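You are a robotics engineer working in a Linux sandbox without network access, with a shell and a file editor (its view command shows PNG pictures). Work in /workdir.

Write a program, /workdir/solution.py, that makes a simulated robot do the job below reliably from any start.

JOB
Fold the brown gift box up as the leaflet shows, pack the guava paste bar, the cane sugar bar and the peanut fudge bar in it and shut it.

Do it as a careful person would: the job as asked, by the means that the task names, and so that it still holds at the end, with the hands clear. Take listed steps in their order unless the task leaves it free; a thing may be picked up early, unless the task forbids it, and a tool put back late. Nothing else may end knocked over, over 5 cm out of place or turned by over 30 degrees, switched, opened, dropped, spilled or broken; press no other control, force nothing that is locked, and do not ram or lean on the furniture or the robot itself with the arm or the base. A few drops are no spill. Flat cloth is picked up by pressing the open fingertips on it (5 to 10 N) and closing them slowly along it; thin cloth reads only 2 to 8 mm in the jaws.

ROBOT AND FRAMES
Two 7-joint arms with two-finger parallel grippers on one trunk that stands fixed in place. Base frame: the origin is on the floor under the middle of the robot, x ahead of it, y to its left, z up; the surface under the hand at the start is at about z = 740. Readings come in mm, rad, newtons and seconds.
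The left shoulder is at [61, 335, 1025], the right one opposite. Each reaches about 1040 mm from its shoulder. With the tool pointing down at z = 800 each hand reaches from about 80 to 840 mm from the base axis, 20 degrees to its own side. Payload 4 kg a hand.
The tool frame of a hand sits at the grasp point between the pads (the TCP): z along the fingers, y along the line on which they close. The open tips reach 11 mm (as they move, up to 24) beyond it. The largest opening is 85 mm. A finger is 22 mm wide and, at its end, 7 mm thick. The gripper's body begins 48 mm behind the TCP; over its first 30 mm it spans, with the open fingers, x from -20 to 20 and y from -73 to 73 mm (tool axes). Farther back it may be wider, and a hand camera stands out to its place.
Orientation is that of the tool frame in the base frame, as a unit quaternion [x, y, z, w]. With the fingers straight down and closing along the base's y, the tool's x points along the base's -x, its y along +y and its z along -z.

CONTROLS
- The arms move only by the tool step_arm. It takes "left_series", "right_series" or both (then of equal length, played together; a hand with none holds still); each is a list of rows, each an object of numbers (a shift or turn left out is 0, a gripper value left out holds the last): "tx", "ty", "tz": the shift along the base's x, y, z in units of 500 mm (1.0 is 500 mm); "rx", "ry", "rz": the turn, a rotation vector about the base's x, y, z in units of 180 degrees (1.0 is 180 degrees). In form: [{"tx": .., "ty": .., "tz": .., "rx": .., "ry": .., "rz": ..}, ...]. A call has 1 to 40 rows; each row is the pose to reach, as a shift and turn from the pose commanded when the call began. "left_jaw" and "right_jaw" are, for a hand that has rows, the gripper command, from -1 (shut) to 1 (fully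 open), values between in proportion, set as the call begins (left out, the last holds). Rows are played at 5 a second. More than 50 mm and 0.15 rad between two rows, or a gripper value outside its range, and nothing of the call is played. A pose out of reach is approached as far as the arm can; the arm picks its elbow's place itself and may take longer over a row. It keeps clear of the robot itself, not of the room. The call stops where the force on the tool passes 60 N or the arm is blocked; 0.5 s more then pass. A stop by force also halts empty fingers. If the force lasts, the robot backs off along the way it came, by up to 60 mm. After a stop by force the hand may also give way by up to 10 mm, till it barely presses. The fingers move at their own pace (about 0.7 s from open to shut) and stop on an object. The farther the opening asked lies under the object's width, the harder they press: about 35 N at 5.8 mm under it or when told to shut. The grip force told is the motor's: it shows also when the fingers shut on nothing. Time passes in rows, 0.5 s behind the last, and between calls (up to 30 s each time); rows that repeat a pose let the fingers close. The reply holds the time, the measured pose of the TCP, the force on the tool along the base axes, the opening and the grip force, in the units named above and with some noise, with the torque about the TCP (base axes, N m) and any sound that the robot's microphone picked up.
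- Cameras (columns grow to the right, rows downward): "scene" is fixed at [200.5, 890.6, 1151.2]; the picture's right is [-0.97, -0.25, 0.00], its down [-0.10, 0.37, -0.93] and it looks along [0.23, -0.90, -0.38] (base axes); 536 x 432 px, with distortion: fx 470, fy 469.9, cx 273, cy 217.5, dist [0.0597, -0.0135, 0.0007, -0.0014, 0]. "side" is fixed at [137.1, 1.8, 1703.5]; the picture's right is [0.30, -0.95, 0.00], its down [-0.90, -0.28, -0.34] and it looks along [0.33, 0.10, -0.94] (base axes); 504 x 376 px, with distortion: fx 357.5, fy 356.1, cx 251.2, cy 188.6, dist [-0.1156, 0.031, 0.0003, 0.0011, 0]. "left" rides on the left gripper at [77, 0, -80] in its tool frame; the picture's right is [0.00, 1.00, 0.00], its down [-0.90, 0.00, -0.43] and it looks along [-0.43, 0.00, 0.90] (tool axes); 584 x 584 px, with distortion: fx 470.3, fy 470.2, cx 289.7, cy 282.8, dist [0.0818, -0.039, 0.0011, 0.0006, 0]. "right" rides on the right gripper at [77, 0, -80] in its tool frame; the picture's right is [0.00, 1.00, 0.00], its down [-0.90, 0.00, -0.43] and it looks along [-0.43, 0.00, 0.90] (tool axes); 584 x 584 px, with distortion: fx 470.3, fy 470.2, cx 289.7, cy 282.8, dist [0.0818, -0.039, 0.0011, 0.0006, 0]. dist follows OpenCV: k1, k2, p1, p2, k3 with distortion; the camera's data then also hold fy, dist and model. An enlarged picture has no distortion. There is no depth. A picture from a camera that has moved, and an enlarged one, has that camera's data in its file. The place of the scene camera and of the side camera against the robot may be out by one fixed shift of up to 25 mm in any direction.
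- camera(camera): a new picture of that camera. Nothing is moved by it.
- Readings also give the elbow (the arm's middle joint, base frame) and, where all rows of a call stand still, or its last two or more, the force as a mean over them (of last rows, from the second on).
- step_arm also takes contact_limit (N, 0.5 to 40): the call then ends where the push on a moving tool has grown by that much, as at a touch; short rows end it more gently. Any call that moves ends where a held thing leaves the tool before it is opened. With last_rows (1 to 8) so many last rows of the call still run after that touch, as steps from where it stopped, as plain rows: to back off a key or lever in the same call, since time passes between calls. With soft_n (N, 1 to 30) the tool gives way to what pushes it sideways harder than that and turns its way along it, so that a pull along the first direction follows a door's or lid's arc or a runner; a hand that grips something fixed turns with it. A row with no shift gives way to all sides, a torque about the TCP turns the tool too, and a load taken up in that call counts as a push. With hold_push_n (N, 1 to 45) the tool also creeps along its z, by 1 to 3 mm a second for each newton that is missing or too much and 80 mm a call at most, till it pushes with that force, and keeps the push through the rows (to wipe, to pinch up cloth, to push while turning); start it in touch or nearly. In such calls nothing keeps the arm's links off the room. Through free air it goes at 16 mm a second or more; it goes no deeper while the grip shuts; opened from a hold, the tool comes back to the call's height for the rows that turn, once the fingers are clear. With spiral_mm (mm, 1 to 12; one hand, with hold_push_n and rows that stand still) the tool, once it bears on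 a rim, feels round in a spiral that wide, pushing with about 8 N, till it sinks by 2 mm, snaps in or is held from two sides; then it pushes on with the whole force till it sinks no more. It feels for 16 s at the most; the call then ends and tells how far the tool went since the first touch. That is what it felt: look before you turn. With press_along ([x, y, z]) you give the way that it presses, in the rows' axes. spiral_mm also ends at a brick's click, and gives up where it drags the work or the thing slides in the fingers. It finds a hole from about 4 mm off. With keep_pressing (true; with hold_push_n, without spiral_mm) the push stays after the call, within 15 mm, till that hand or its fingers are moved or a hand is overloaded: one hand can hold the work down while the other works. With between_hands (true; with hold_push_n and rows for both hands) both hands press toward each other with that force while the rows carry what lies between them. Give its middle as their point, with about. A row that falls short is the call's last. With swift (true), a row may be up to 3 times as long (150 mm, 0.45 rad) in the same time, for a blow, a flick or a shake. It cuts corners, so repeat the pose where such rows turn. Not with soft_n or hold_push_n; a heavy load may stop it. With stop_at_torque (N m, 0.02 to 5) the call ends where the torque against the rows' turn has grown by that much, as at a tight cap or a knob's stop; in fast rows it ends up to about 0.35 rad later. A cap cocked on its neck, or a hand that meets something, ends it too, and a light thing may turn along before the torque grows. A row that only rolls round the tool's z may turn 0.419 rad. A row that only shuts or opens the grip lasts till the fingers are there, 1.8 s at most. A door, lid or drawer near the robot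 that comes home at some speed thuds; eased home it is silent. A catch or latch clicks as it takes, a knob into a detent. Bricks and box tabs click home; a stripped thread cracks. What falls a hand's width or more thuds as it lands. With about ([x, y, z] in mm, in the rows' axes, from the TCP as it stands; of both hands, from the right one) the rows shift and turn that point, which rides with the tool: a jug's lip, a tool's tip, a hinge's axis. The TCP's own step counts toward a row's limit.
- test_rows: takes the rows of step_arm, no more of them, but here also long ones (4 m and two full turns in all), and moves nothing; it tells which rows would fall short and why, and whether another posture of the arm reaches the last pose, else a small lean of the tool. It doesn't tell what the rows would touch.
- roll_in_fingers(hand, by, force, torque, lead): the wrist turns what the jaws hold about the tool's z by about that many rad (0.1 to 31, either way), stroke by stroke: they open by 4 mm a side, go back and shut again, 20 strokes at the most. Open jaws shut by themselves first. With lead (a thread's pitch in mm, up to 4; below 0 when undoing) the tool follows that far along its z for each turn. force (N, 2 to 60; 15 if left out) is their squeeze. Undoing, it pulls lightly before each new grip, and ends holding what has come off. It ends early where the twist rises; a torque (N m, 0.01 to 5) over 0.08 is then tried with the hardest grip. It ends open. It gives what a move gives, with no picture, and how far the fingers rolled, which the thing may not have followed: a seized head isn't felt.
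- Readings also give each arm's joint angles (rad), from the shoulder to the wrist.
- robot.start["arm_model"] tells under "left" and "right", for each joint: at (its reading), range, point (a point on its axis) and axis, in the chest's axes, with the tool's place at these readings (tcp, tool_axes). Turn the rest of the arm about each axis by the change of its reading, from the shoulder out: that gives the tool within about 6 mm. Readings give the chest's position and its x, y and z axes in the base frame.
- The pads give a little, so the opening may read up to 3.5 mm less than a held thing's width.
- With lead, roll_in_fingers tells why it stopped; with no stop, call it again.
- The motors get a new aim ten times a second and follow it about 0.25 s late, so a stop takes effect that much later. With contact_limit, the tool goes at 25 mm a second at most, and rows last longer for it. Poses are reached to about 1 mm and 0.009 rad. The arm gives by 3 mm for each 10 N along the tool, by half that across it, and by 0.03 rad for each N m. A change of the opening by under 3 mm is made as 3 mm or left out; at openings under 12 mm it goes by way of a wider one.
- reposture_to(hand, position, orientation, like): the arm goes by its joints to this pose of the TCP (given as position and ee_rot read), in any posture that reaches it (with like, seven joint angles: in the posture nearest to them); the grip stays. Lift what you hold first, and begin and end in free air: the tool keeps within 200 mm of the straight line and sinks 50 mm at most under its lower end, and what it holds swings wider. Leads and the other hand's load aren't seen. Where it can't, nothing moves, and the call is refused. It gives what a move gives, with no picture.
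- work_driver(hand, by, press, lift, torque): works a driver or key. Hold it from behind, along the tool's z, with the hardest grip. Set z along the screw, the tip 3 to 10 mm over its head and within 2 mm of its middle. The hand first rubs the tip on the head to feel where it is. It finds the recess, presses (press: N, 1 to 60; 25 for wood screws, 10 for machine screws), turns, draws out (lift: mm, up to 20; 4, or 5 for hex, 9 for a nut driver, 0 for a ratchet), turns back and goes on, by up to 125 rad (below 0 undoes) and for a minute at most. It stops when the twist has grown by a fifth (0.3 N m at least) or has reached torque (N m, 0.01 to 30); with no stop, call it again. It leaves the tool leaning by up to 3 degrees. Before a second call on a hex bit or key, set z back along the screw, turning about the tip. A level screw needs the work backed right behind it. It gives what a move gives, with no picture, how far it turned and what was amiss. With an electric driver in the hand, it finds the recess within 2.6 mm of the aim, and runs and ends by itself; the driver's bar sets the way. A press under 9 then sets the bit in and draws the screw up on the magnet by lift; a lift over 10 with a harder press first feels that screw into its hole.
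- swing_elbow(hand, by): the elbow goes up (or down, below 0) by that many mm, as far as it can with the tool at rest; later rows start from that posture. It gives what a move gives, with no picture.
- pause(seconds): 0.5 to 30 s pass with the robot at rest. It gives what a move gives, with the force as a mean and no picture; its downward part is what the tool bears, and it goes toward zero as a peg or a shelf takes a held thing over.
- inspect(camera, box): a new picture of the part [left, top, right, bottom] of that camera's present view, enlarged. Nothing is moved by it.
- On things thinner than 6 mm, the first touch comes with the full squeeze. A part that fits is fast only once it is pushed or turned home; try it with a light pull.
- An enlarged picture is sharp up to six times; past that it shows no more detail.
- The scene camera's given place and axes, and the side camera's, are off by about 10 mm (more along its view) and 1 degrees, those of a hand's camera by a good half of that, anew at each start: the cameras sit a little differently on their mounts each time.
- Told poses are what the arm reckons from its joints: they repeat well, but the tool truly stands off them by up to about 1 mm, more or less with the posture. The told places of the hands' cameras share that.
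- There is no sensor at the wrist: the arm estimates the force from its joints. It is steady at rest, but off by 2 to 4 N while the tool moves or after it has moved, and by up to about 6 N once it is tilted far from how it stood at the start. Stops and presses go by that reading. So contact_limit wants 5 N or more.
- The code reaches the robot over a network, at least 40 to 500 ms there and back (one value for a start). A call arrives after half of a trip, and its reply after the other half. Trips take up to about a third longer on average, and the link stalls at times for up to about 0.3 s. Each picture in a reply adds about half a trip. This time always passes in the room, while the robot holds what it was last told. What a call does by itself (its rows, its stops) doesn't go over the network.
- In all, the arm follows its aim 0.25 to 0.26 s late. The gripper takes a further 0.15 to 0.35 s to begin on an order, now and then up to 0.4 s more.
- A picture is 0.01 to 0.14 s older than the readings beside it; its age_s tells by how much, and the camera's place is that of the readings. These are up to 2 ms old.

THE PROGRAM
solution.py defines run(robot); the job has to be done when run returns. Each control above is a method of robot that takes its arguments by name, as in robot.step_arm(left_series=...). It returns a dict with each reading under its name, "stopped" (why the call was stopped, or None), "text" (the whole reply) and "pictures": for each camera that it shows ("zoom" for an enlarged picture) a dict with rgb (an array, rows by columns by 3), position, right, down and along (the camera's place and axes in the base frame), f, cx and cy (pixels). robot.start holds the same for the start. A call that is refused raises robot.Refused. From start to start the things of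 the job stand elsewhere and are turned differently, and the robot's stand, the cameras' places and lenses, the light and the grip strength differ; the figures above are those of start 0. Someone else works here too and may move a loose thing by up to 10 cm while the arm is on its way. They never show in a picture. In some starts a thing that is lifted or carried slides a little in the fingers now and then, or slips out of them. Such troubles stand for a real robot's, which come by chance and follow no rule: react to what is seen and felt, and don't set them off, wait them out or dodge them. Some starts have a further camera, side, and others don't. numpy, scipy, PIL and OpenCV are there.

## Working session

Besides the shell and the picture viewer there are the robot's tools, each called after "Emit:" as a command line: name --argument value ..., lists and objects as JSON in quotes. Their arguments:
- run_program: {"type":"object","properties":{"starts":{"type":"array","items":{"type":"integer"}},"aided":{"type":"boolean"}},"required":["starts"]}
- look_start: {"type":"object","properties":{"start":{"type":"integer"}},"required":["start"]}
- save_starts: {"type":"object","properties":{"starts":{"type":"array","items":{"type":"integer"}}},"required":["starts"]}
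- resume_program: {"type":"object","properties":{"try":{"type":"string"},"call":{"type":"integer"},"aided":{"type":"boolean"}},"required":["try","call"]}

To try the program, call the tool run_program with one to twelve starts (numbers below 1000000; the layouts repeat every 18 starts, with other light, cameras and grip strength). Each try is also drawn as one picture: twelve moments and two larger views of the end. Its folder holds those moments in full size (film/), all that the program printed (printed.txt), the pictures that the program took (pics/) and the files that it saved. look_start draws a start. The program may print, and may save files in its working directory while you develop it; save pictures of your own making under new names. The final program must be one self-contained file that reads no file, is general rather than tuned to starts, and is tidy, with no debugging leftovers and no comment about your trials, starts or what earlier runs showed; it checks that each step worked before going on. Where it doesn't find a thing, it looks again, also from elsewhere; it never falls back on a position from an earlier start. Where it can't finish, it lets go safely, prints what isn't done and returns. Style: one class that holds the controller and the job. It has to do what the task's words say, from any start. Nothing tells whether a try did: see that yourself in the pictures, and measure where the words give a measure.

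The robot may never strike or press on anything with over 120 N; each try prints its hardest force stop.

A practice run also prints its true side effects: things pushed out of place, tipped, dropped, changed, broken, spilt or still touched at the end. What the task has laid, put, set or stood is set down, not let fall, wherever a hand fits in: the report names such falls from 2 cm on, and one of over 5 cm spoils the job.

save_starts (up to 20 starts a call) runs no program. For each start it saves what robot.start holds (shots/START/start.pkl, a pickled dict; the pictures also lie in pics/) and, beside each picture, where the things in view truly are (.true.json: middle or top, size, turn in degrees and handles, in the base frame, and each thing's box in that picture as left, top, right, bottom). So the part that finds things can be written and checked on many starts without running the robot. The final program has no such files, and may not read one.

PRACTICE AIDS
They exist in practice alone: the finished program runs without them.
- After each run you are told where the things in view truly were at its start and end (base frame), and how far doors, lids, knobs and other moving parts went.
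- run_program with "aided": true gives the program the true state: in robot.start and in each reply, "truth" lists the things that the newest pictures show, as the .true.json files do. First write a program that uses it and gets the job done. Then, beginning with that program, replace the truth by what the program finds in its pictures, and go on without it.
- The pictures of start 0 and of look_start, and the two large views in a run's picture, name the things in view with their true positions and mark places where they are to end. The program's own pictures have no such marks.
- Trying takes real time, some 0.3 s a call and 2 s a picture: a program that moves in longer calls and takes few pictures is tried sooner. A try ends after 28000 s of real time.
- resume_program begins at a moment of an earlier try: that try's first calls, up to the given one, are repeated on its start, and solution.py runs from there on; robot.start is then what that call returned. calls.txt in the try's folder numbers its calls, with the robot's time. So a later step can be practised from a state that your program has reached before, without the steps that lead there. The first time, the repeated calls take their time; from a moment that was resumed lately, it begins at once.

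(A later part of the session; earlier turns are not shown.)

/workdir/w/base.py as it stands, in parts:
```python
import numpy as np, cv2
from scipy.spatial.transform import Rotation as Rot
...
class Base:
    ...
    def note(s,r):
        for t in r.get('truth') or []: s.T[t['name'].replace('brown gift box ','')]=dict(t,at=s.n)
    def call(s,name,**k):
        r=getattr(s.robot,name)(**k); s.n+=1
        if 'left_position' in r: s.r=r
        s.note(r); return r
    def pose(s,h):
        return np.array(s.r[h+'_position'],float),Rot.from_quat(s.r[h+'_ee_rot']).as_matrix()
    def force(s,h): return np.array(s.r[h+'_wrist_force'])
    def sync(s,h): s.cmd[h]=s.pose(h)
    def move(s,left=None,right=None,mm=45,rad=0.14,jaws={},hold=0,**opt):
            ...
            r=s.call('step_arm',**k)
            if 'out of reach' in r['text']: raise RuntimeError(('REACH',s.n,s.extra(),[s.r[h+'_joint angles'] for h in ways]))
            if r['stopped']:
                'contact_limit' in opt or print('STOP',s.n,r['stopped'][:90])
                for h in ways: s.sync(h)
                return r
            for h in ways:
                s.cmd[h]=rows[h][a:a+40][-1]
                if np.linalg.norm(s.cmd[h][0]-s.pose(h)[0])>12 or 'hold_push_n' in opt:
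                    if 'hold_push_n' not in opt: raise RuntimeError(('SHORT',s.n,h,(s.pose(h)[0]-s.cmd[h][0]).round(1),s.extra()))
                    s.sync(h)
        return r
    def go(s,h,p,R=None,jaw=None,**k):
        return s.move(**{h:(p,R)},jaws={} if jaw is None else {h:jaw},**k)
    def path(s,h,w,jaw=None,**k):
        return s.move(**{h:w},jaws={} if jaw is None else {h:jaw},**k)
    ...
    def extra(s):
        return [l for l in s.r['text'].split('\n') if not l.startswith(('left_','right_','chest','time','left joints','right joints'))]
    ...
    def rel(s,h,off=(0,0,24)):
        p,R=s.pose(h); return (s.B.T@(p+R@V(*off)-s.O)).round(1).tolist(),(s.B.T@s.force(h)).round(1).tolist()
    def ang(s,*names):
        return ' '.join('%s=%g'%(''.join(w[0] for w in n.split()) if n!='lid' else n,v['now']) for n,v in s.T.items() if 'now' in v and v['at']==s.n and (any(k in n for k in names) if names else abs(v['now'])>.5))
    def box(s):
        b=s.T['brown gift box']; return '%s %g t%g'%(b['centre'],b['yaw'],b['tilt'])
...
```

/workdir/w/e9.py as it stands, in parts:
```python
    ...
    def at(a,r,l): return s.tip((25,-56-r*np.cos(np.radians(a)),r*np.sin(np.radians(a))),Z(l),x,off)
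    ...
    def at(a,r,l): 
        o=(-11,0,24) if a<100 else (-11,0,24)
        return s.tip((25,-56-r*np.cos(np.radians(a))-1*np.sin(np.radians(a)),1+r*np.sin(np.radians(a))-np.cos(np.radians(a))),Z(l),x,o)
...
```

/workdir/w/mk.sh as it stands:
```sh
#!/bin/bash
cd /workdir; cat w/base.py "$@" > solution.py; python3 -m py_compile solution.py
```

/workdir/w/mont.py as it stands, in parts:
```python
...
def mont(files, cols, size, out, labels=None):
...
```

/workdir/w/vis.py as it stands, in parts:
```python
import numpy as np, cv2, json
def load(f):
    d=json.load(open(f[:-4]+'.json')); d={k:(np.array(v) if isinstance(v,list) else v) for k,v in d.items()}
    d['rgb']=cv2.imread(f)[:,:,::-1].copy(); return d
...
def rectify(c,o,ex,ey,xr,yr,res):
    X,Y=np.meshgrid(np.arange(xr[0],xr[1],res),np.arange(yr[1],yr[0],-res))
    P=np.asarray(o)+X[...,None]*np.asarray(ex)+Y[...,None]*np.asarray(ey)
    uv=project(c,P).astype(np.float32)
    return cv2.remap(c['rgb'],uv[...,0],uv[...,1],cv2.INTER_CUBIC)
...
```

Emit:
run_program --starts '[8]' --aided true

```text
start 8: the program crashed; ended at 20 s after 9 calls; force stops 0; side effects: sweets box is still touched; sweets box front is still touched; picture: runs/014_start8/film.png
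truly, at the start (base frame, mm): brown gift box middle [449.0, 46.0, 741.0], turned -91.0 degrees; guava paste bar middle [551.0, 311.0, 748.0], turned -66.0 degrees; brown gift box inside top [453.0, 46.0, 742.0], turned -91.0 degrees; cane sugar bar middle [671.0, 189.0, 750.0], turned 176.0 degrees; peanut fudge bar middle [488.0, -398.0, 748.0], turned 123.0 degrees; brown gift box right inner wall middle [447.0, -146.0, 741.0], turned to -0.0 degrees (shut 90.0, open 0.0); brown gift box right wall top middle [447.0, -112.0, 741.0], turned to -0.0 degrees (shut 90.0, open 0.0); brown gift box right outer wall middle [447.0, -77.0, 741.0], turned to -0.0 degrees (shut 90.0, open 0.0); brown gift box right back ear middle [534.0, -69.0, 741.0], turned to 0.0 degrees (shut 90.0, open 0.0); brown gift box left inner wall middle [451.0, 237.0, 741.0], turned to 0.0 degrees (shut 90.0, open 0.0); brown gift box right lid wing middle [624.0, -63.0, 741.0], turned to 0.0 degrees (shut 90.0, open 0.0); brown gift box left wall top middle [451.0, 203.0, 741.0], turned to 0.0 degrees (shut 90.0, open 0.0); brown gift box right front ear middle [361.0, -67.0, 741.0], turned to -0.0 degrees (shut 90.0, open 0.0); brown gift box left back ear middle [537.0, 158.0, 741.0], turned to 0.0 degrees (shut 90.0, open 0.0); brown gift box left outer wall middle [451.0, 169.0, 741.0], turned to 0.0 degrees (shut 90.0, open 0.0); brown gift box left lid wing middle [626.0, 150.0, 741.0], turned to -0.0 degrees (shut 90.0, open 0.0)
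truly, at the end (base frame, mm): brown gift box middle [454.0, 45.0, 741.0], turned -91.0 degrees; guava paste bar middle [551.0, 311.0, 748.0], turned -66.0 degrees; brown gift box inside top [458.0, 45.0, 742.0], turned -91.0 degrees; cane sugar bar middle [675.0, 189.0, 750.0], turned 178.0 degrees; peanut fudge bar middle [488.0, -398.0, 748.0], turned 123.0 degrees; brown gift box back wall middle [542.0, 44.0, 741.0], turned to 0.0 degrees (shut 90.0, open 0.0); brown gift box front wall middle [385.0, 46.0, 770.0], turned to 65.0 degrees (shut 90.0, open 0.0); brown gift box right front ear middle [384.0, -68.0, 769.0], turned to 0.0 degrees (shut 90.0, open 0.0); brown gift box right back ear middle [540.0, -69.0, 741.0], turned to 0.0 degrees (shut 90.0, open 0.0); brown gift box right outer wall middle [453.0, -78.0, 741.0], turned to 0.0 degrees (shut 90.0, open 0.0); brown gift box lid middle [629.0, 43.0, 741.0], turned to -0.0 degrees (shut 90.0, open 0.0); brown gift box left back ear middle [542.0, 157.0, 741.0], turned to 0.0 degrees (shut 90.0, open 0.0); brown gift box left front ear middle [387.0, 159.0, 769.0], turned to 0.0 degrees (shut 90.0, open 0.0); brown gift box left outer wall middle [456.0, 168.0, 741.0], turned to 0.0 degrees (shut 90.0, open 0.0); brown gift box right wall top middle [453.0, -112.0, 741.0], turned to -0.0 degrees (shut 90.0, open 0.0); brown gift box right lid wing middle [629.0, -63.0, 741.0], turned to 0.0 degrees (shut 90.0, open 0.0)
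truly, parts that move: brown gift box right inner wall turns from 90 (shut) to 0 (open) degrees: -0 at the start, -0 to -0 on the way, -0 at the end; brown gift box right wall top turns from 90 (shut) to 0 (open) degrees: -0 at the start, -0 to -0 on the way, -0 at the end; brown gift box right outer wall turns from 90 (shut) to 0 (open) degrees: -0 at the start, -0 to -0 on the way, 0 at the end; brown gift box right back ear turns from 90 (shut) to 0 (open) degrees: 0 at the start, 0 to 0 on the way, 0 at the end; brown gift box left inner wall turns from 90 (shut) to 0 (open) degrees: 0 at the start, 0 to 0 on the way, 0 at the end; brown gift box right lid wing turns from 90 (shut) to 0 (open) degrees: 0 at the start, 0 to 0 on the way, 0 at the end; brown gift box left wall top turns from 90 (shut) to 0 (open) degrees: 0 at the start, 0 to 0 on the way, 0 at the end; brown gift box right front ear turns from 90 (shut) to 0 (open) degrees: -0 at the start, -0 to -0 on the way, 0 at the end
45 [23.7, -100.4, 42.2] [-1.0, -5.5, 2.0] fw=40.3 [454.0, 45.0, 741.0] -91 t0
Traceback (most recent call last):
  File "solution.py", line 118, in run
    s.path('right',[at(a,57-(a-45)/3,35) for a in (50,55,60,65,70)],mm=5,hold=1); print(70,*s.rel('right',off),s.ang(),s.box())
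    ~~~~~~^^^^^^^^^^^^^^^^^^^^^^^^^^^^^^^^^^^^^^^^^^^^^^^^^^^^^^^^^^^^^^^^^^^^^^
  File "solution.py", line 72, in path
    return s.move(**{h:w},jaws={} if jaw is None else {h:jaw},**k)
           ~~~~~~^^^^^^^^^^^^^^^^^^^^^^^^^^^^^^^^^^^^^^^^^^^^^^^^^
  File "solution.py", line 66, in move
    if 'hold_push_n' not in opt: raise RuntimeError(('SHORT',s.n,h,(s.pose(h)[0]-s.cmd[h][0]).round(1),s.extra()))
                                 ^^^^^^^^^^^^^^^^^^^^^^^^^^^^^^^^^^^^^^^^^^^^^^^^^^^^^^^^^^^^^^^^^^^^^^^^^^^^^^^^^
RuntimeError: ('SHORT', 9, 'right', array([-6. ,  1.4, 12.1]), [])
```

```bash
cd /workdir
python3 - <<'E'
s=open('/workdir/w/base.py').read()
s=s.replace("s.pose(h)[0])>12 or","s.pose(h)[0])>25 or")
s=s.replace("""        s.note(r); return r
""","""        s.note(r)
        with open('log.jsonl','a') as f: f.write(json.dumps(dict(n=s.n,name=name,k=k,r={a:b for a,b in r.items() if a not in('pictures','text')},extra=s.extra()))+'\\n')
        return r
""")
s=s.replace("import numpy as np, cv2","import numpy as np, cv2, json")
open('/workdir/w/base.py','w').write(s)
s=open('/workdir/w/e9.py').read()
s=s.replace("""    s.path('right',[at(a,57-(a-45)/3,35) for a in (50,55,60,65,70)],mm=5,hold=1); print(70,*s.rel('right',off),s.ang(),s.box())
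""","""    s.go('right',*at(20,85,35),hold=2); s.path('right',[at(8,80,35),at(5,55,35)],hold=1)
    s.path('right',[at(a,52,min(35,95-a)) for a in range(10,91,10)],hold=15)
""")
open('/workdir/w/e9.py','w').write(s)
E
w/mk.sh w/e9.py
```

```text
(no output)
```

Emit:
run_program --starts '[8]' --aided true

```text
start 8: the program ran to its end; ended at 133 s after 36 calls; force stops 0; side effects: sweets box left inner is still touched; picture: runs/015_start8/film.png
truly, at the start (base frame, mm): brown gift box middle [449.0, 46.0, 741.0], turned -91.0 degrees; guava paste bar middle [551.0, 311.0, 748.0], turned -66.0 degrees; brown gift box inside top [453.0, 46.0, 742.0], turned -91.0 degrees; cane sugar bar middle [671.0, 189.0, 750.0], turned 176.0 degrees; peanut fudge bar middle [488.0, -398.0, 748.0], turned 123.0 degrees; brown gift box right inner wall middle [447.0, -146.0, 741.0], turned to -0.0 degrees (shut 90.0, open 0.0); brown gift box right wall top middle [447.0, -112.0, 741.0], turned to -0.0 degrees (shut 90.0, open 0.0); brown gift box right outer wall middle [447.0, -77.0, 741.0], turned to -0.0 degrees (shut 90.0, open 0.0); brown gift box right back ear middle [534.0, -69.0, 741.0], turned to 0.0 degrees (shut 90.0, open 0.0); brown gift box left inner wall middle [451.0, 237.0, 741.0], turned to 0.0 degrees (shut 90.0, open 0.0); brown gift box right lid wing middle [624.0, -63.0, 741.0], turned to 0.0 degrees (shut 90.0, open 0.0); brown gift box left wall top middle [451.0, 203.0, 741.0], turned to 0.0 degrees (shut 90.0, open 0.0); brown gift box right front ear middle [361.0, -67.0, 741.0], turned to -0.0 degrees (shut 90.0, open 0.0); brown gift box left back ear middle [537.0, 158.0, 741.0], turned to 0.0 degrees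 (shut 90.0, open 0.0); brown gift box left outer wall middle [451.0, 169.0, 741.0], turned to 0.0 degrees (shut 90.0, open 0.0); brown gift box left lid wing middle [626.0, 150.0, 741.0], turned to -0.0 degrees (shut 90.0, open 0.0)
truly, at the end (base frame, mm): brown gift box middle [454.0, 46.0, 741.0], turned -91.0 degrees; guava paste bar middle [551.0, 311.0, 748.0], turned -66.0 degrees; brown gift box inside top [458.0, 46.0, 742.0], turned -91.0 degrees; cane sugar bar middle [676.0, 189.0, 750.0], turned 178.0 degrees; peanut fudge bar middle [488.0, -398.0, 748.0], turned 123.0 degrees; brown gift box left inner wall middle [457.0, 237.0, 741.0], turned to 0.3 degrees (shut 90.0, open 0.0); brown gift box left wall top middle [457.0, 203.0, 741.0], turned to -0.3 degrees (shut 90.0, open 0.0); brown gift box front wall middle [366.0, 47.0, 741.0], turned to 0.0 degrees (shut 90.0, open 0.0); brown gift box left outer wall middle [456.0, 169.0, 741.0], turned to -0.0 degrees (shut 90.0, open 0.0); brown gift box left front ear middle [370.0, 160.0, 741.0], turned to 0.0 degrees (shut 90.0, open 0.0); brown gift box right front ear middle [366.0, -66.0, 741.0], turned to 0.0 degrees (shut 90.0, open 0.0); brown gift box left back ear middle [542.0, 158.0, 741.0], turned to 0.0 degrees (shut 90.0, open 0.0); brown gift box right outer wall middle [452.0, -77.0, 741.0], turned to -0.0 degrees (shut 90.0, open 0.0); brown gift box right wall top middle [451.0, -111.0, 741.0], turned to -0.0 degrees (shut 90.0, open 0.0); brown gift box left lid wing middle [632.0, 149.0, 741.0], turned to -0.0 degrees (shut 90.0, open 0.0); brown gift box back wall middle [542.0, 44.0, 741.0], turned to 0.0 degrees (shut 90.0, open 0.0)
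truly, parts that move: brown gift box right inner wall turns from 90 (shut) to 0 (open) degrees: -0 at the start, -0 to -0 on the way, -0 at the end; brown gift box right wall top turns from 90 (shut) to 0 (open) degrees: -0 at the start, -0 to -0 on the way, -0 at the end; brown gift box right outer wall turns from 90 (shut) to 0 (open) degrees: -0 at the start, -0 to -0 on the way, -0 at the end; brown gift box right back ear turns from 90 (shut) to 0 (open) degrees: 0 at the start, 0 to 0 on the way, 0 at the end; brown gift box left inner wall turns from 90 (shut) to 0 (open) degrees: 0 at the start, 0 to 0.3 on the way, 0.3 at the end; brown gift box right lid wing turns from 90 (shut) to 0 (open) degrees: 0 at the start, 0 to 0 on the way, 0 at the end; brown gift box left wall top turns from 90 (shut) to 0 (open) degrees: 0 at the start, -0.3 to 0 on the way, -0.3 at the end; brown gift box right front ear turns from 90 (shut) to 0 (open) degrees: -0 at the start, -0 to -0 on the way, 0 at the end
45 [24.0, -95.7, 41.1] [-1.8, 0.8, -0.4]  [455.0, 45.0, 741.0] -91 t0
[454.0, 46.0, 741.0] -91 t0
120 6 [24.2, -31.1, 45.3] [2.2, 0.1, 1.4]  ->   [454.0, 46.0, 741.0] -91 t0
135 6 [24.7, -20.2, 37.9] [1.3, -0.3, -0.4]  ->   [454.0, 46.0, 741.0] -91 t0
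145 6 [24.0, -14.9, 31.4] [1.6, 1.2, -0.7]  ->   [454.0, 46.0, 741.0] -91 t0
155 6 [24.2, -9.6, 24.2] [2.2, 0.2, 0.3]  ->   [454.0, 46.0, 741.0] -91 t0
165 6 [23.7, -6.7, 14.7] [1.0, -1.0, 0.6]  ->   [454.0, 46.0, 741.0] -91 t0
172 6 [23.9, -5.7, 9.5] [2.3, 0.1, 0.8]  ->   [454.0, 46.0, 741.0] -91 t0
```

```bash
cd /workdir; ls runs/015_start8; python3 - <<'E'
import json
L=[json.loads(l) for l in open('/workdir/runs/015_start8/log.jsonl')]
for e in L[3:9]:
    r=e['r']
    if 'right_position' in r: print(e['n'],e['name'],len(e['k'].get('right_series',[])),r['right_position'],r['right_wrist_force'],r['left_position'],r['left_wrist_force'],(r['stopped'] or '')[:30],[t['centre'] for t in r['truth'] if t['name']=='brown gift box'])
E
```

```text
calls.txt
film
film.png
log.jsonl
pics
printed.txt
solution.py
5 step_arm 2 [313.5, 22.6, 764.5] [0.5, -1.9, 0.7] [502.5, 30.9, 766.8] [-6.0, 5.4, 24.9]  [[449.0, 46.0, 741.0]]
6 step_arm 11 [320.6, 21.8, 764.5] [-0.6, -0.6, 1.2] [504.3, 30.5, 766.7] [-3.0, 3.4, 25.0] stopped in row 10 (right hand) [[451.0, 45.0, 741.0]]
7 step_arm 4 [321.5, 22.7, 764.8] [-7.4, -1.6, 1.4] [504.3, 30.5, 766.7] [-2.7, 3.2, 24.8]  [[451.0, 45.0, 741.0]]
8 step_arm 15 [331.1, 23.1, 794.4] [0.8, 1.8, -0.4] [507.1, 30.7, 766.7] [0.7, 2.7, 25.2]  [[455.0, 45.0, 741.0]]
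9 step_arm 3 [290.9, 23.4, 783.1] [0.6, -0.3, 0.1] [507.1, 30.7, 766.7] [0.5, 2.6, 25.4]  [[455.0, 45.0, 741.0]]
```

```bash
cd /workdir
cat > w/kin.py <<'E'
import numpy as np, pickle
from scipy.spatial.transform import Rotation as Rot
class Arm:
    def __init__(s,m,chest):
        s.q0=np.array(m['at']); s.P=np.array(m['point'])+chest; s.A=np.array(m['axis']); s.A/=np.linalg.norm(s.A,axis=1)[:,None]
        s.t=np.array(m['tcp'])+chest; s.R=np.array(m['tool_axes']).T; s.lim=np.array(m['range'])
    def fk(s,q):
        R=np.eye(3); t=np.zeros(3); P=[];A=[]
        for i in range(7):
            P.append(R@s.P[i]+t); A.append(R@s.A[i])
            Q=Rot.from_rotvec(s.A[i]*(q[i]-s.q0[i])).as_matrix()
            t=t+R@(s.P[i]-Q@s.P[i]); R=R@Q
        return R@s.t+t,R@s.R,np.array(P),np.array(A)
    def jac(s,q):
        p,R,P,A=s.fk(q); return p,R,np.vstack([np.cross(A,p-P).T/1000,A.T]),P
    def ik(s,q,pt,Rt,it=4,W=None,pull=None,gain=0):
        q=np.array(q,float); W=np.ones(7) if W is None else W
        for _ in range(it):
            p,R,J,P=s.jac(q); e=np.r_[(pt-p)/1000,Rot.from_matrix(Rt@R.T).as_rotvec()]
            Jp=(J*W).T@np.linalg.inv((J*W)@J.T+1e-6*np.eye(6))
            q=q+Jp@e
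            if pull is not None: q=q+gain*(np.eye(7)-Jp@J)@(pull-q)
        return q
def arms(start):
    s=pickle.load(open(f'/workdir/shots/{start%18}/start.pkl','rb'))
    return {h:Arm(s['arm_model'][h],np.array(s['chest position'])) for h in('left','right')},s
E
cat > w/t.py <<'E'
import sys,json; sys.path.insert(0,'w')
from kin import *
A,st=arms(8)
L=[json.loads(l) for l in open('runs/015_start8/log.jsonl')]
np.set_printoptions(precision=2,suppress=True)
for h in A:
    q=np.array(st[h+'_joint angles']); p0,R0=np.array(st[h+'_position']),Rot.from_quat(st[h+'_ee_rot']).as_matrix()
    for e in L[:24]:
        r=e['r']
        if h+'_position' not in r: continue
        qt=np.array(r[h+'_joint angles'])
        if h+'_series' in e['k']:
            for row in e['k'][h+'_series']:
                p=p0+500*np.array([row['tx'],row['ty'],row['tz']]); R=Rot.from_rotvec(np.pi*np.array([row['rx'],row['ry'],row['rz']])).as_matrix()@R0
                q=A[h].ik(q,p,R)
            if np.abs(q-qt).max()>.03: print(h,e['n'],len(e['k'][h+'_series']),'true',qt,'pred-true',q-qt)
        q=qt; p0,R0=np.array(r[h+'_position']),Rot.from_quat(r[h+'_ee_rot']).as_matrix()
E
python3 w/t.py
cat > w/t2.py <<'E'
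import sys,json,os; sys.path.insert(0,'w')
from vis import *; from mont import *
ims=[]
for i in range(18):
    c=load(f'shots/{i}/pics/000_side.png')
    im=rectify(c,[0,0,740],[0,-1,0],[1,0,0],(-800,800),(100,1100),4)[:,:,::-1].copy()
    for y in range(-800,801,200): cv2.line(im,((y+800)//4,0),((y+800)//4,250),(255,255,255) if y else (0,0,255),1)
    for x in (300,500,700,900): cv2.line(im,(0,(1100-x)//4),(400,(1100-x)//4),(255,255,255),1)
    ims.append(im)
mont(ims,4,(400,250),'w/a.png')
E
python3 w/t2.py
```

```text
left 16 10 true [ 0.21  0.69  0.15  2.06 -0.69  0.47 -1.03] pred-true [-0.03  0.05 -0.04  0.   -0.03 -0.06  0.04]
right 8 15 true [1.48 0.7  0.24 2.14 1.26 0.46 0.62] pred-true [-0.13 -0.01 -0.19 -0.01  0.05  0.12 -0.03]
right 10 3 true [1.57 0.79 0.28 2.16 1.36 0.4  0.44] pred-true [-0.01  0.01  0.   -0.    0.03  0.   -0.03]
right 11 27 true [ 0.54  0.72 -0.52  1.77  0.61  0.76  1.73] pred-true [ 0.07 -0.04  0.11  0.01 -0.13 -0.03  0.11]
right 12 4 true [1.66 0.78 0.45 2.15 1.17 0.32 0.65] pred-true [-0.2  -0.03 -0.28 -0.    0.19  0.18 -0.17]
right 18 20 true [ 0.43  0.83 -0.54  1.54  0.39  0.95  2.06] pred-true [ 0.04 -0.02  0.07  0.   -0.07 -0.01  0.05]
right 20 12 true [1.66 0.78 0.47 2.14 1.13 0.3  0.7 ] pred-true [-0.1  -0.03 -0.15 -0.    0.15  0.1  -0.12]
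right 21 23 true [ 0.46  0.83 -0.5   1.58  0.43  0.89  2.02] pred-true [ 0.05 -0.02  0.08  0.01 -0.08 -0.02  0.06]
right 23 13 true [1.65 0.78 0.47 2.14 1.13 0.3  0.7 ] pred-true [-0.11 -0.03 -0.17 -0.    0.14  0.11 -0.12]
right 24 25 true [ 0.49  0.82 -0.47  1.6   0.46  0.84  1.98] pred-true [ 0.04 -0.02  0.08  0.   -0.08 -0.02  0.06]
```

View /workdir/w/a.png

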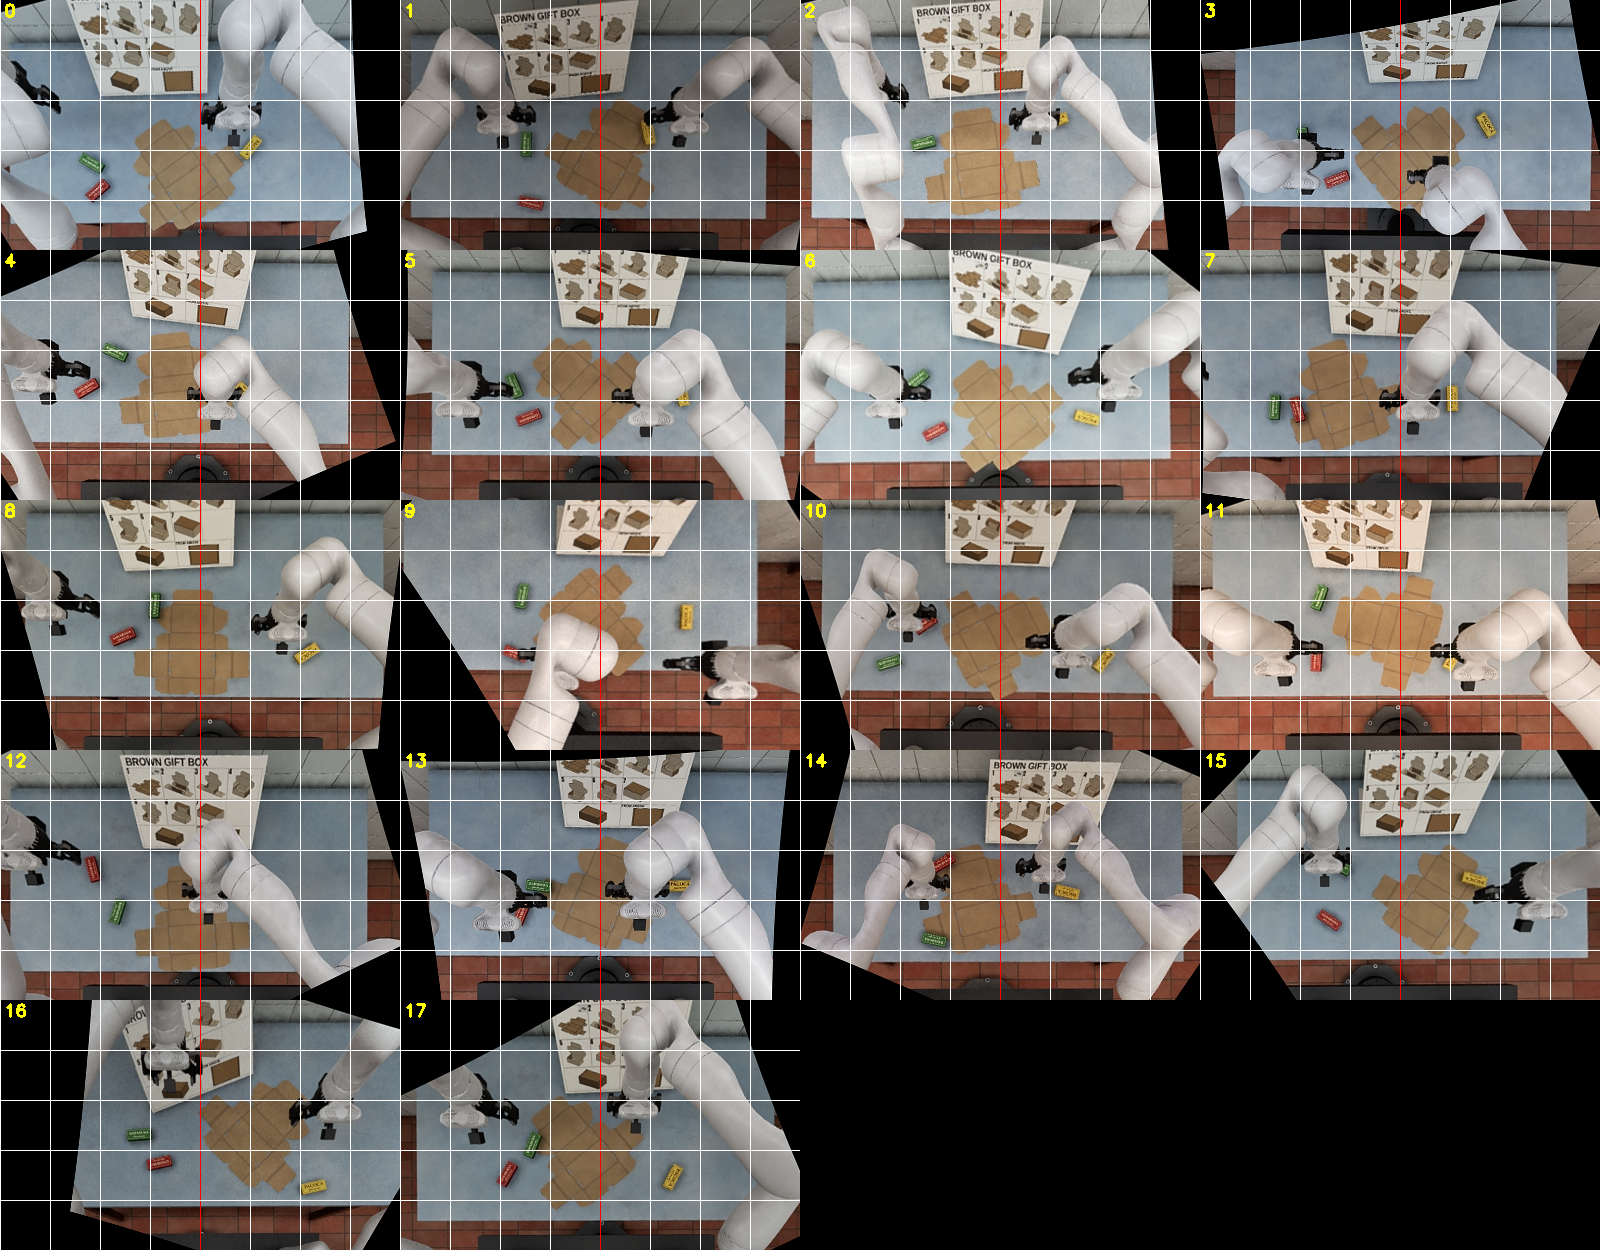

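```bash
cd /workdir; ls; cat w/base.py; ls w runs
```

```text
__pycache__
pics
runs
shots
solution.py
start0
w
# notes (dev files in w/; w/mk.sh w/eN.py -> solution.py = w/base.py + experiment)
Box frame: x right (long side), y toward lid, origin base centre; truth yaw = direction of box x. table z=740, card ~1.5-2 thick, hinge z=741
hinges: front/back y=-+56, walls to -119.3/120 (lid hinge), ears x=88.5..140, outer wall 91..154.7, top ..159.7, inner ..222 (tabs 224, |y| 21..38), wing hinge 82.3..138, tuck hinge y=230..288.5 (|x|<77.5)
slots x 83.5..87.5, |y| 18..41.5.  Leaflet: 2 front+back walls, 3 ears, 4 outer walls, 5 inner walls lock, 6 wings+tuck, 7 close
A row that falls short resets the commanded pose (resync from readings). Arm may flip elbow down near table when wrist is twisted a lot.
Wrist range: BOTH hands yaw +35..-315 (about +Z from start orientation; left near centre only to about +5). Beyond that the elbow flips down (bad).
import numpy as np, cv2, json
from scipy.spatial.transform import Rotation as Rot
HANDS=('left','right')
def unit(v):
    v=np.asarray(v,float); return v/np.linalg.norm(v)
def frame(z,x):
    z=unit(z); x=unit(np.asarray(x,float)-np.dot(x,z)*z)
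    return np.column_stack([x,np.cross(z,x),z])
def rot(axis,deg):
    return Rot.from_rotvec(unit(axis)*np.radians(deg)).as_matrix()
def down(yaw=0):
    return rot([0,0,1],yaw)@np.diag([-1.,1,-1])
def split(R):
    a=np.cross([0,0,-1],R[:,2]); n=np.linalg.norm(a)
    lean=a/n*np.arctan2(n,-R[2,2]) if n>1e-9 else np.zeros(3)
    F=Rot.from_rotvec(-lean).as_matrix()@R
    yaw=np.degrees(np.arctan2(F[1,0],F[0,0]))+180
    return np.r_[lean,np.radians((yaw+320)%360-320)]
def join(o):
    return Rot.from_rotvec(o[:3]).as_matrix()@down(np.degrees(o[3]))
def V(*a): return np.array(a,float)
class Base:
    def __init__(s,robot):
        s.robot=robot; s.r=robot.start; s.n=0; s.T={}
        s.cmd={h:s.pose(h) for h in HANDS}
        s.note(robot.start)
    def note(s,r):
        for t in r.get('truth') or []: s.T[t['name'].replace('brown gift box ','')]=dict(t,at=s.n)
    def call(s,name,**k):
        r=getattr(s.robot,name)(**k); s.n+=1
        if 'left_position' in r: s.r=r
        s.note(r)
        with open('log.jsonl','a') as f: f.write(json.dumps(dict(n=s.n,name=name,k=k,r={a:b for a,b in r.items() if a not in('pictures','text')},extra=s.extra()))+'\n')
        return r
    def pose(s,h):
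        return np.array(s.r[h+'_position'],float),Rot.from_quat(s.r[h+'_ee_rot']).as_matrix()
    def force(s,h): return np.array(s.r[h+'_wrist_force'])
    def sync(s,h): s.cmd[h]=s.pose(h)
    def move(s,left=None,right=None,mm=45,rad=0.14,jaws={},hold=0,**opt):
        ways={h:([w] if isinstance(w,tuple) else w) for h,w in (('left',left),('right',right)) if w is not None}
        n=max(len(w) for w in ways.values()); rows={h:[] for h in ways}; cur=dict(s.cmd)
        for i in range(n):
            goal={h:w[min(i,len(w)-1)] for h,w in ways.items()}
            goal={h:(np.asarray(g[0],float),cur[h][1] if g[1] is None else g[1]) for h,g in goal.items()}
            turn={h:split(goal[h][1])-split(cur[h][1]) for h in ways}
            k=int(np.ceil(max(1e-6,*[max(np.linalg.norm(goal[h][0]-cur[h][0])/mm,(np.linalg.norm(turn[h][:3])+abs(turn[h][3]))/rad) for h in ways])))
            for h in ways:
                for j in range(1,k+1):
                    rows[h].append((cur[h][0]+(goal[h][0]-cur[h][0])*j/k,join(split(cur[h][1])+turn[h]*j/k)))
                cur[h]=goal[h]
        for h in ways: rows[h]+=[rows[h][-1]]*hold
        total=len(next(iter(rows.values())))
        for a in range(0,total,40):
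            k=dict(opt)
            for h in ways:
                p0,R0=s.cmd[h]
                k[h+'_series']=[dict(zip(('tx','ty','tz','rx','ry','rz'),map(float,np.r_[(p-p0)/500,Rot.from_matrix(R@R0.T).as_rotvec()/np.pi]))) for p,R in rows[h][a:a+40]]
                if h in jaws: k[h+'_jaw']=float(np.clip(jaws[h]/42.5-1,-1,1))
            r=s.call('step_arm',**k)
            if 'out of reach' in r['text']: raise RuntimeError(('REACH',s.n,s.extra(),[s.r[h+'_joint angles'] for h in ways]))
            if r['stopped']:
                'contact_limit' in opt or print('STOP',s.n,r['stopped'][:90])
                for h in ways: s.sync(h)
                return r
            for h in ways:
                s.cmd[h]=rows[h][a:a+40][-1]
                if np.linalg.norm(s.cmd[h][0]-s.pose(h)[0])>25 or 'hold_push_n' in opt:
                    if 'hold_push_n' not in opt: raise RuntimeError(('SHORT',s.n,h,(s.pose(h)[0]-s.cmd[h][0]).round(1),s.extra()))
                    s.sync(h)
        return r
    def go(s,h,p,R=None,jaw=None,**k):
        return s.move(**{h:(p,R)},jaws={} if jaw is None else {h:jaw},**k)
    def path(s,h,w,jaw=None,**k):
        return s.move(**{h:w},jaws={} if jaw is None else {h:jaw},**k)
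    def by(s,h,d,**k): return s.go(h,s.cmd[h][0]+np.asarray(d,float),None,**k)
    def jaw(s,h,mm): return s.go(h,*s.cmd[h],jaw=mm)
    def cam(s,c): return s.call('camera',camera=c)['pictures'][c]
    def zoom(s,c,box): return s.call('inspect',camera=c,box=[int(v) for v in box])['pictures']['zoom']
    def show(s,tag,hands=HANDS,parts=None):
        t=f'[{s.n}] {tag}:'
        for h in hands: t+=f" {h[0].upper()} p={s.r[h+'_position']} e={np.round(s.pose(h)[0]-s.cmd[h][0],1).tolist()} f={s.r[h+'_wrist_force']} o={s.r[h+'_opening']}"
        b=s.T.get('brown gift box')
        if b: t+=f" | box {b['centre']} {b['yaw']} t{b['tilt']}"
        for n,v in s.T.items():
            if 'now' in v and v['at']==s.n and (abs(v['now'])>0.5 if parts is None else any(p in n for p in parts)): t+=' %s=%g'%(''.join(w[0] for w in n.split()) if n!='lid' else n,v['now'])
        print(t,*[e[:150] for e in s.extra() if not e.startswith('stopped in row')])
    def extra(s):
        return [l for l in s.r['text'].split('\n') if not l.startswith(('left_','right_','chest','time','left joints','right joints'))]
    def peek(s,c,P,half):
        k=s.robot.start['pictures'].get(c) or s.cam(c)
        d=np.asarray(P,float)-k['position']; z=d@k['along']
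        u=k['cx']+k['f']*(d@k['right'])/z; v=k['cy']+k['f']*(d@k['down'])/z; w=k['f']*half/z
        H,W=k['rgb'].shape[:2]
        return s.zoom(c,[max(0,u-w),max(0,v-w),min(W,u+w),min(H,v+w)])
    def rel(s,h,off=(0,0,24)):
        p,R=s.pose(h); return (s.B.T@(p+R@V(*off)-s.O)).round(1).tolist(),(s.B.T@s.force(h)).round(1).tolist()
    def ang(s,*names):
        return ' '.join('%s=%g'%(''.join(w[0] for w in n.split()) if n!='lid' else n,v['now']) for n,v in s.T.items() if 'now' in v and v['at']==s.n and (any(k in n for k in names) if names else abs(v['now'])>.5))
    def box(s):
        b=s.T['brown gift box']; return '%s %g t%g'%(b['centre'],b['yaw'],b['tilt'])
    def setbox(s,x,y,yaw):
        s.O=V(x,y,740); s.B=rot([0,0,1],yaw)
    def P(s,x,y,z): return s.O+s.B@V(x,y,z)
    def tip(s,p,z,x,off=(0,0,24)):
        R=s.B@frame(z,x); return (s.P(*p)-R@V(*off),R)
runs:
002_start8
003_start8
004_start8
005_start8
006_start8
007_start8
008_start8
009_start8
010_start8
011_start8
012_start8
013_start8
014_start8
015_start8

w:
a.png
b.png
base.py
c.png
e1.py
e2.py
e3.py
e4.py
e5.py
e6.py
e7.py
e8.py
e9.py
kin.py
mk.sh
mont.py
t.py
t2.py
vis.py
```

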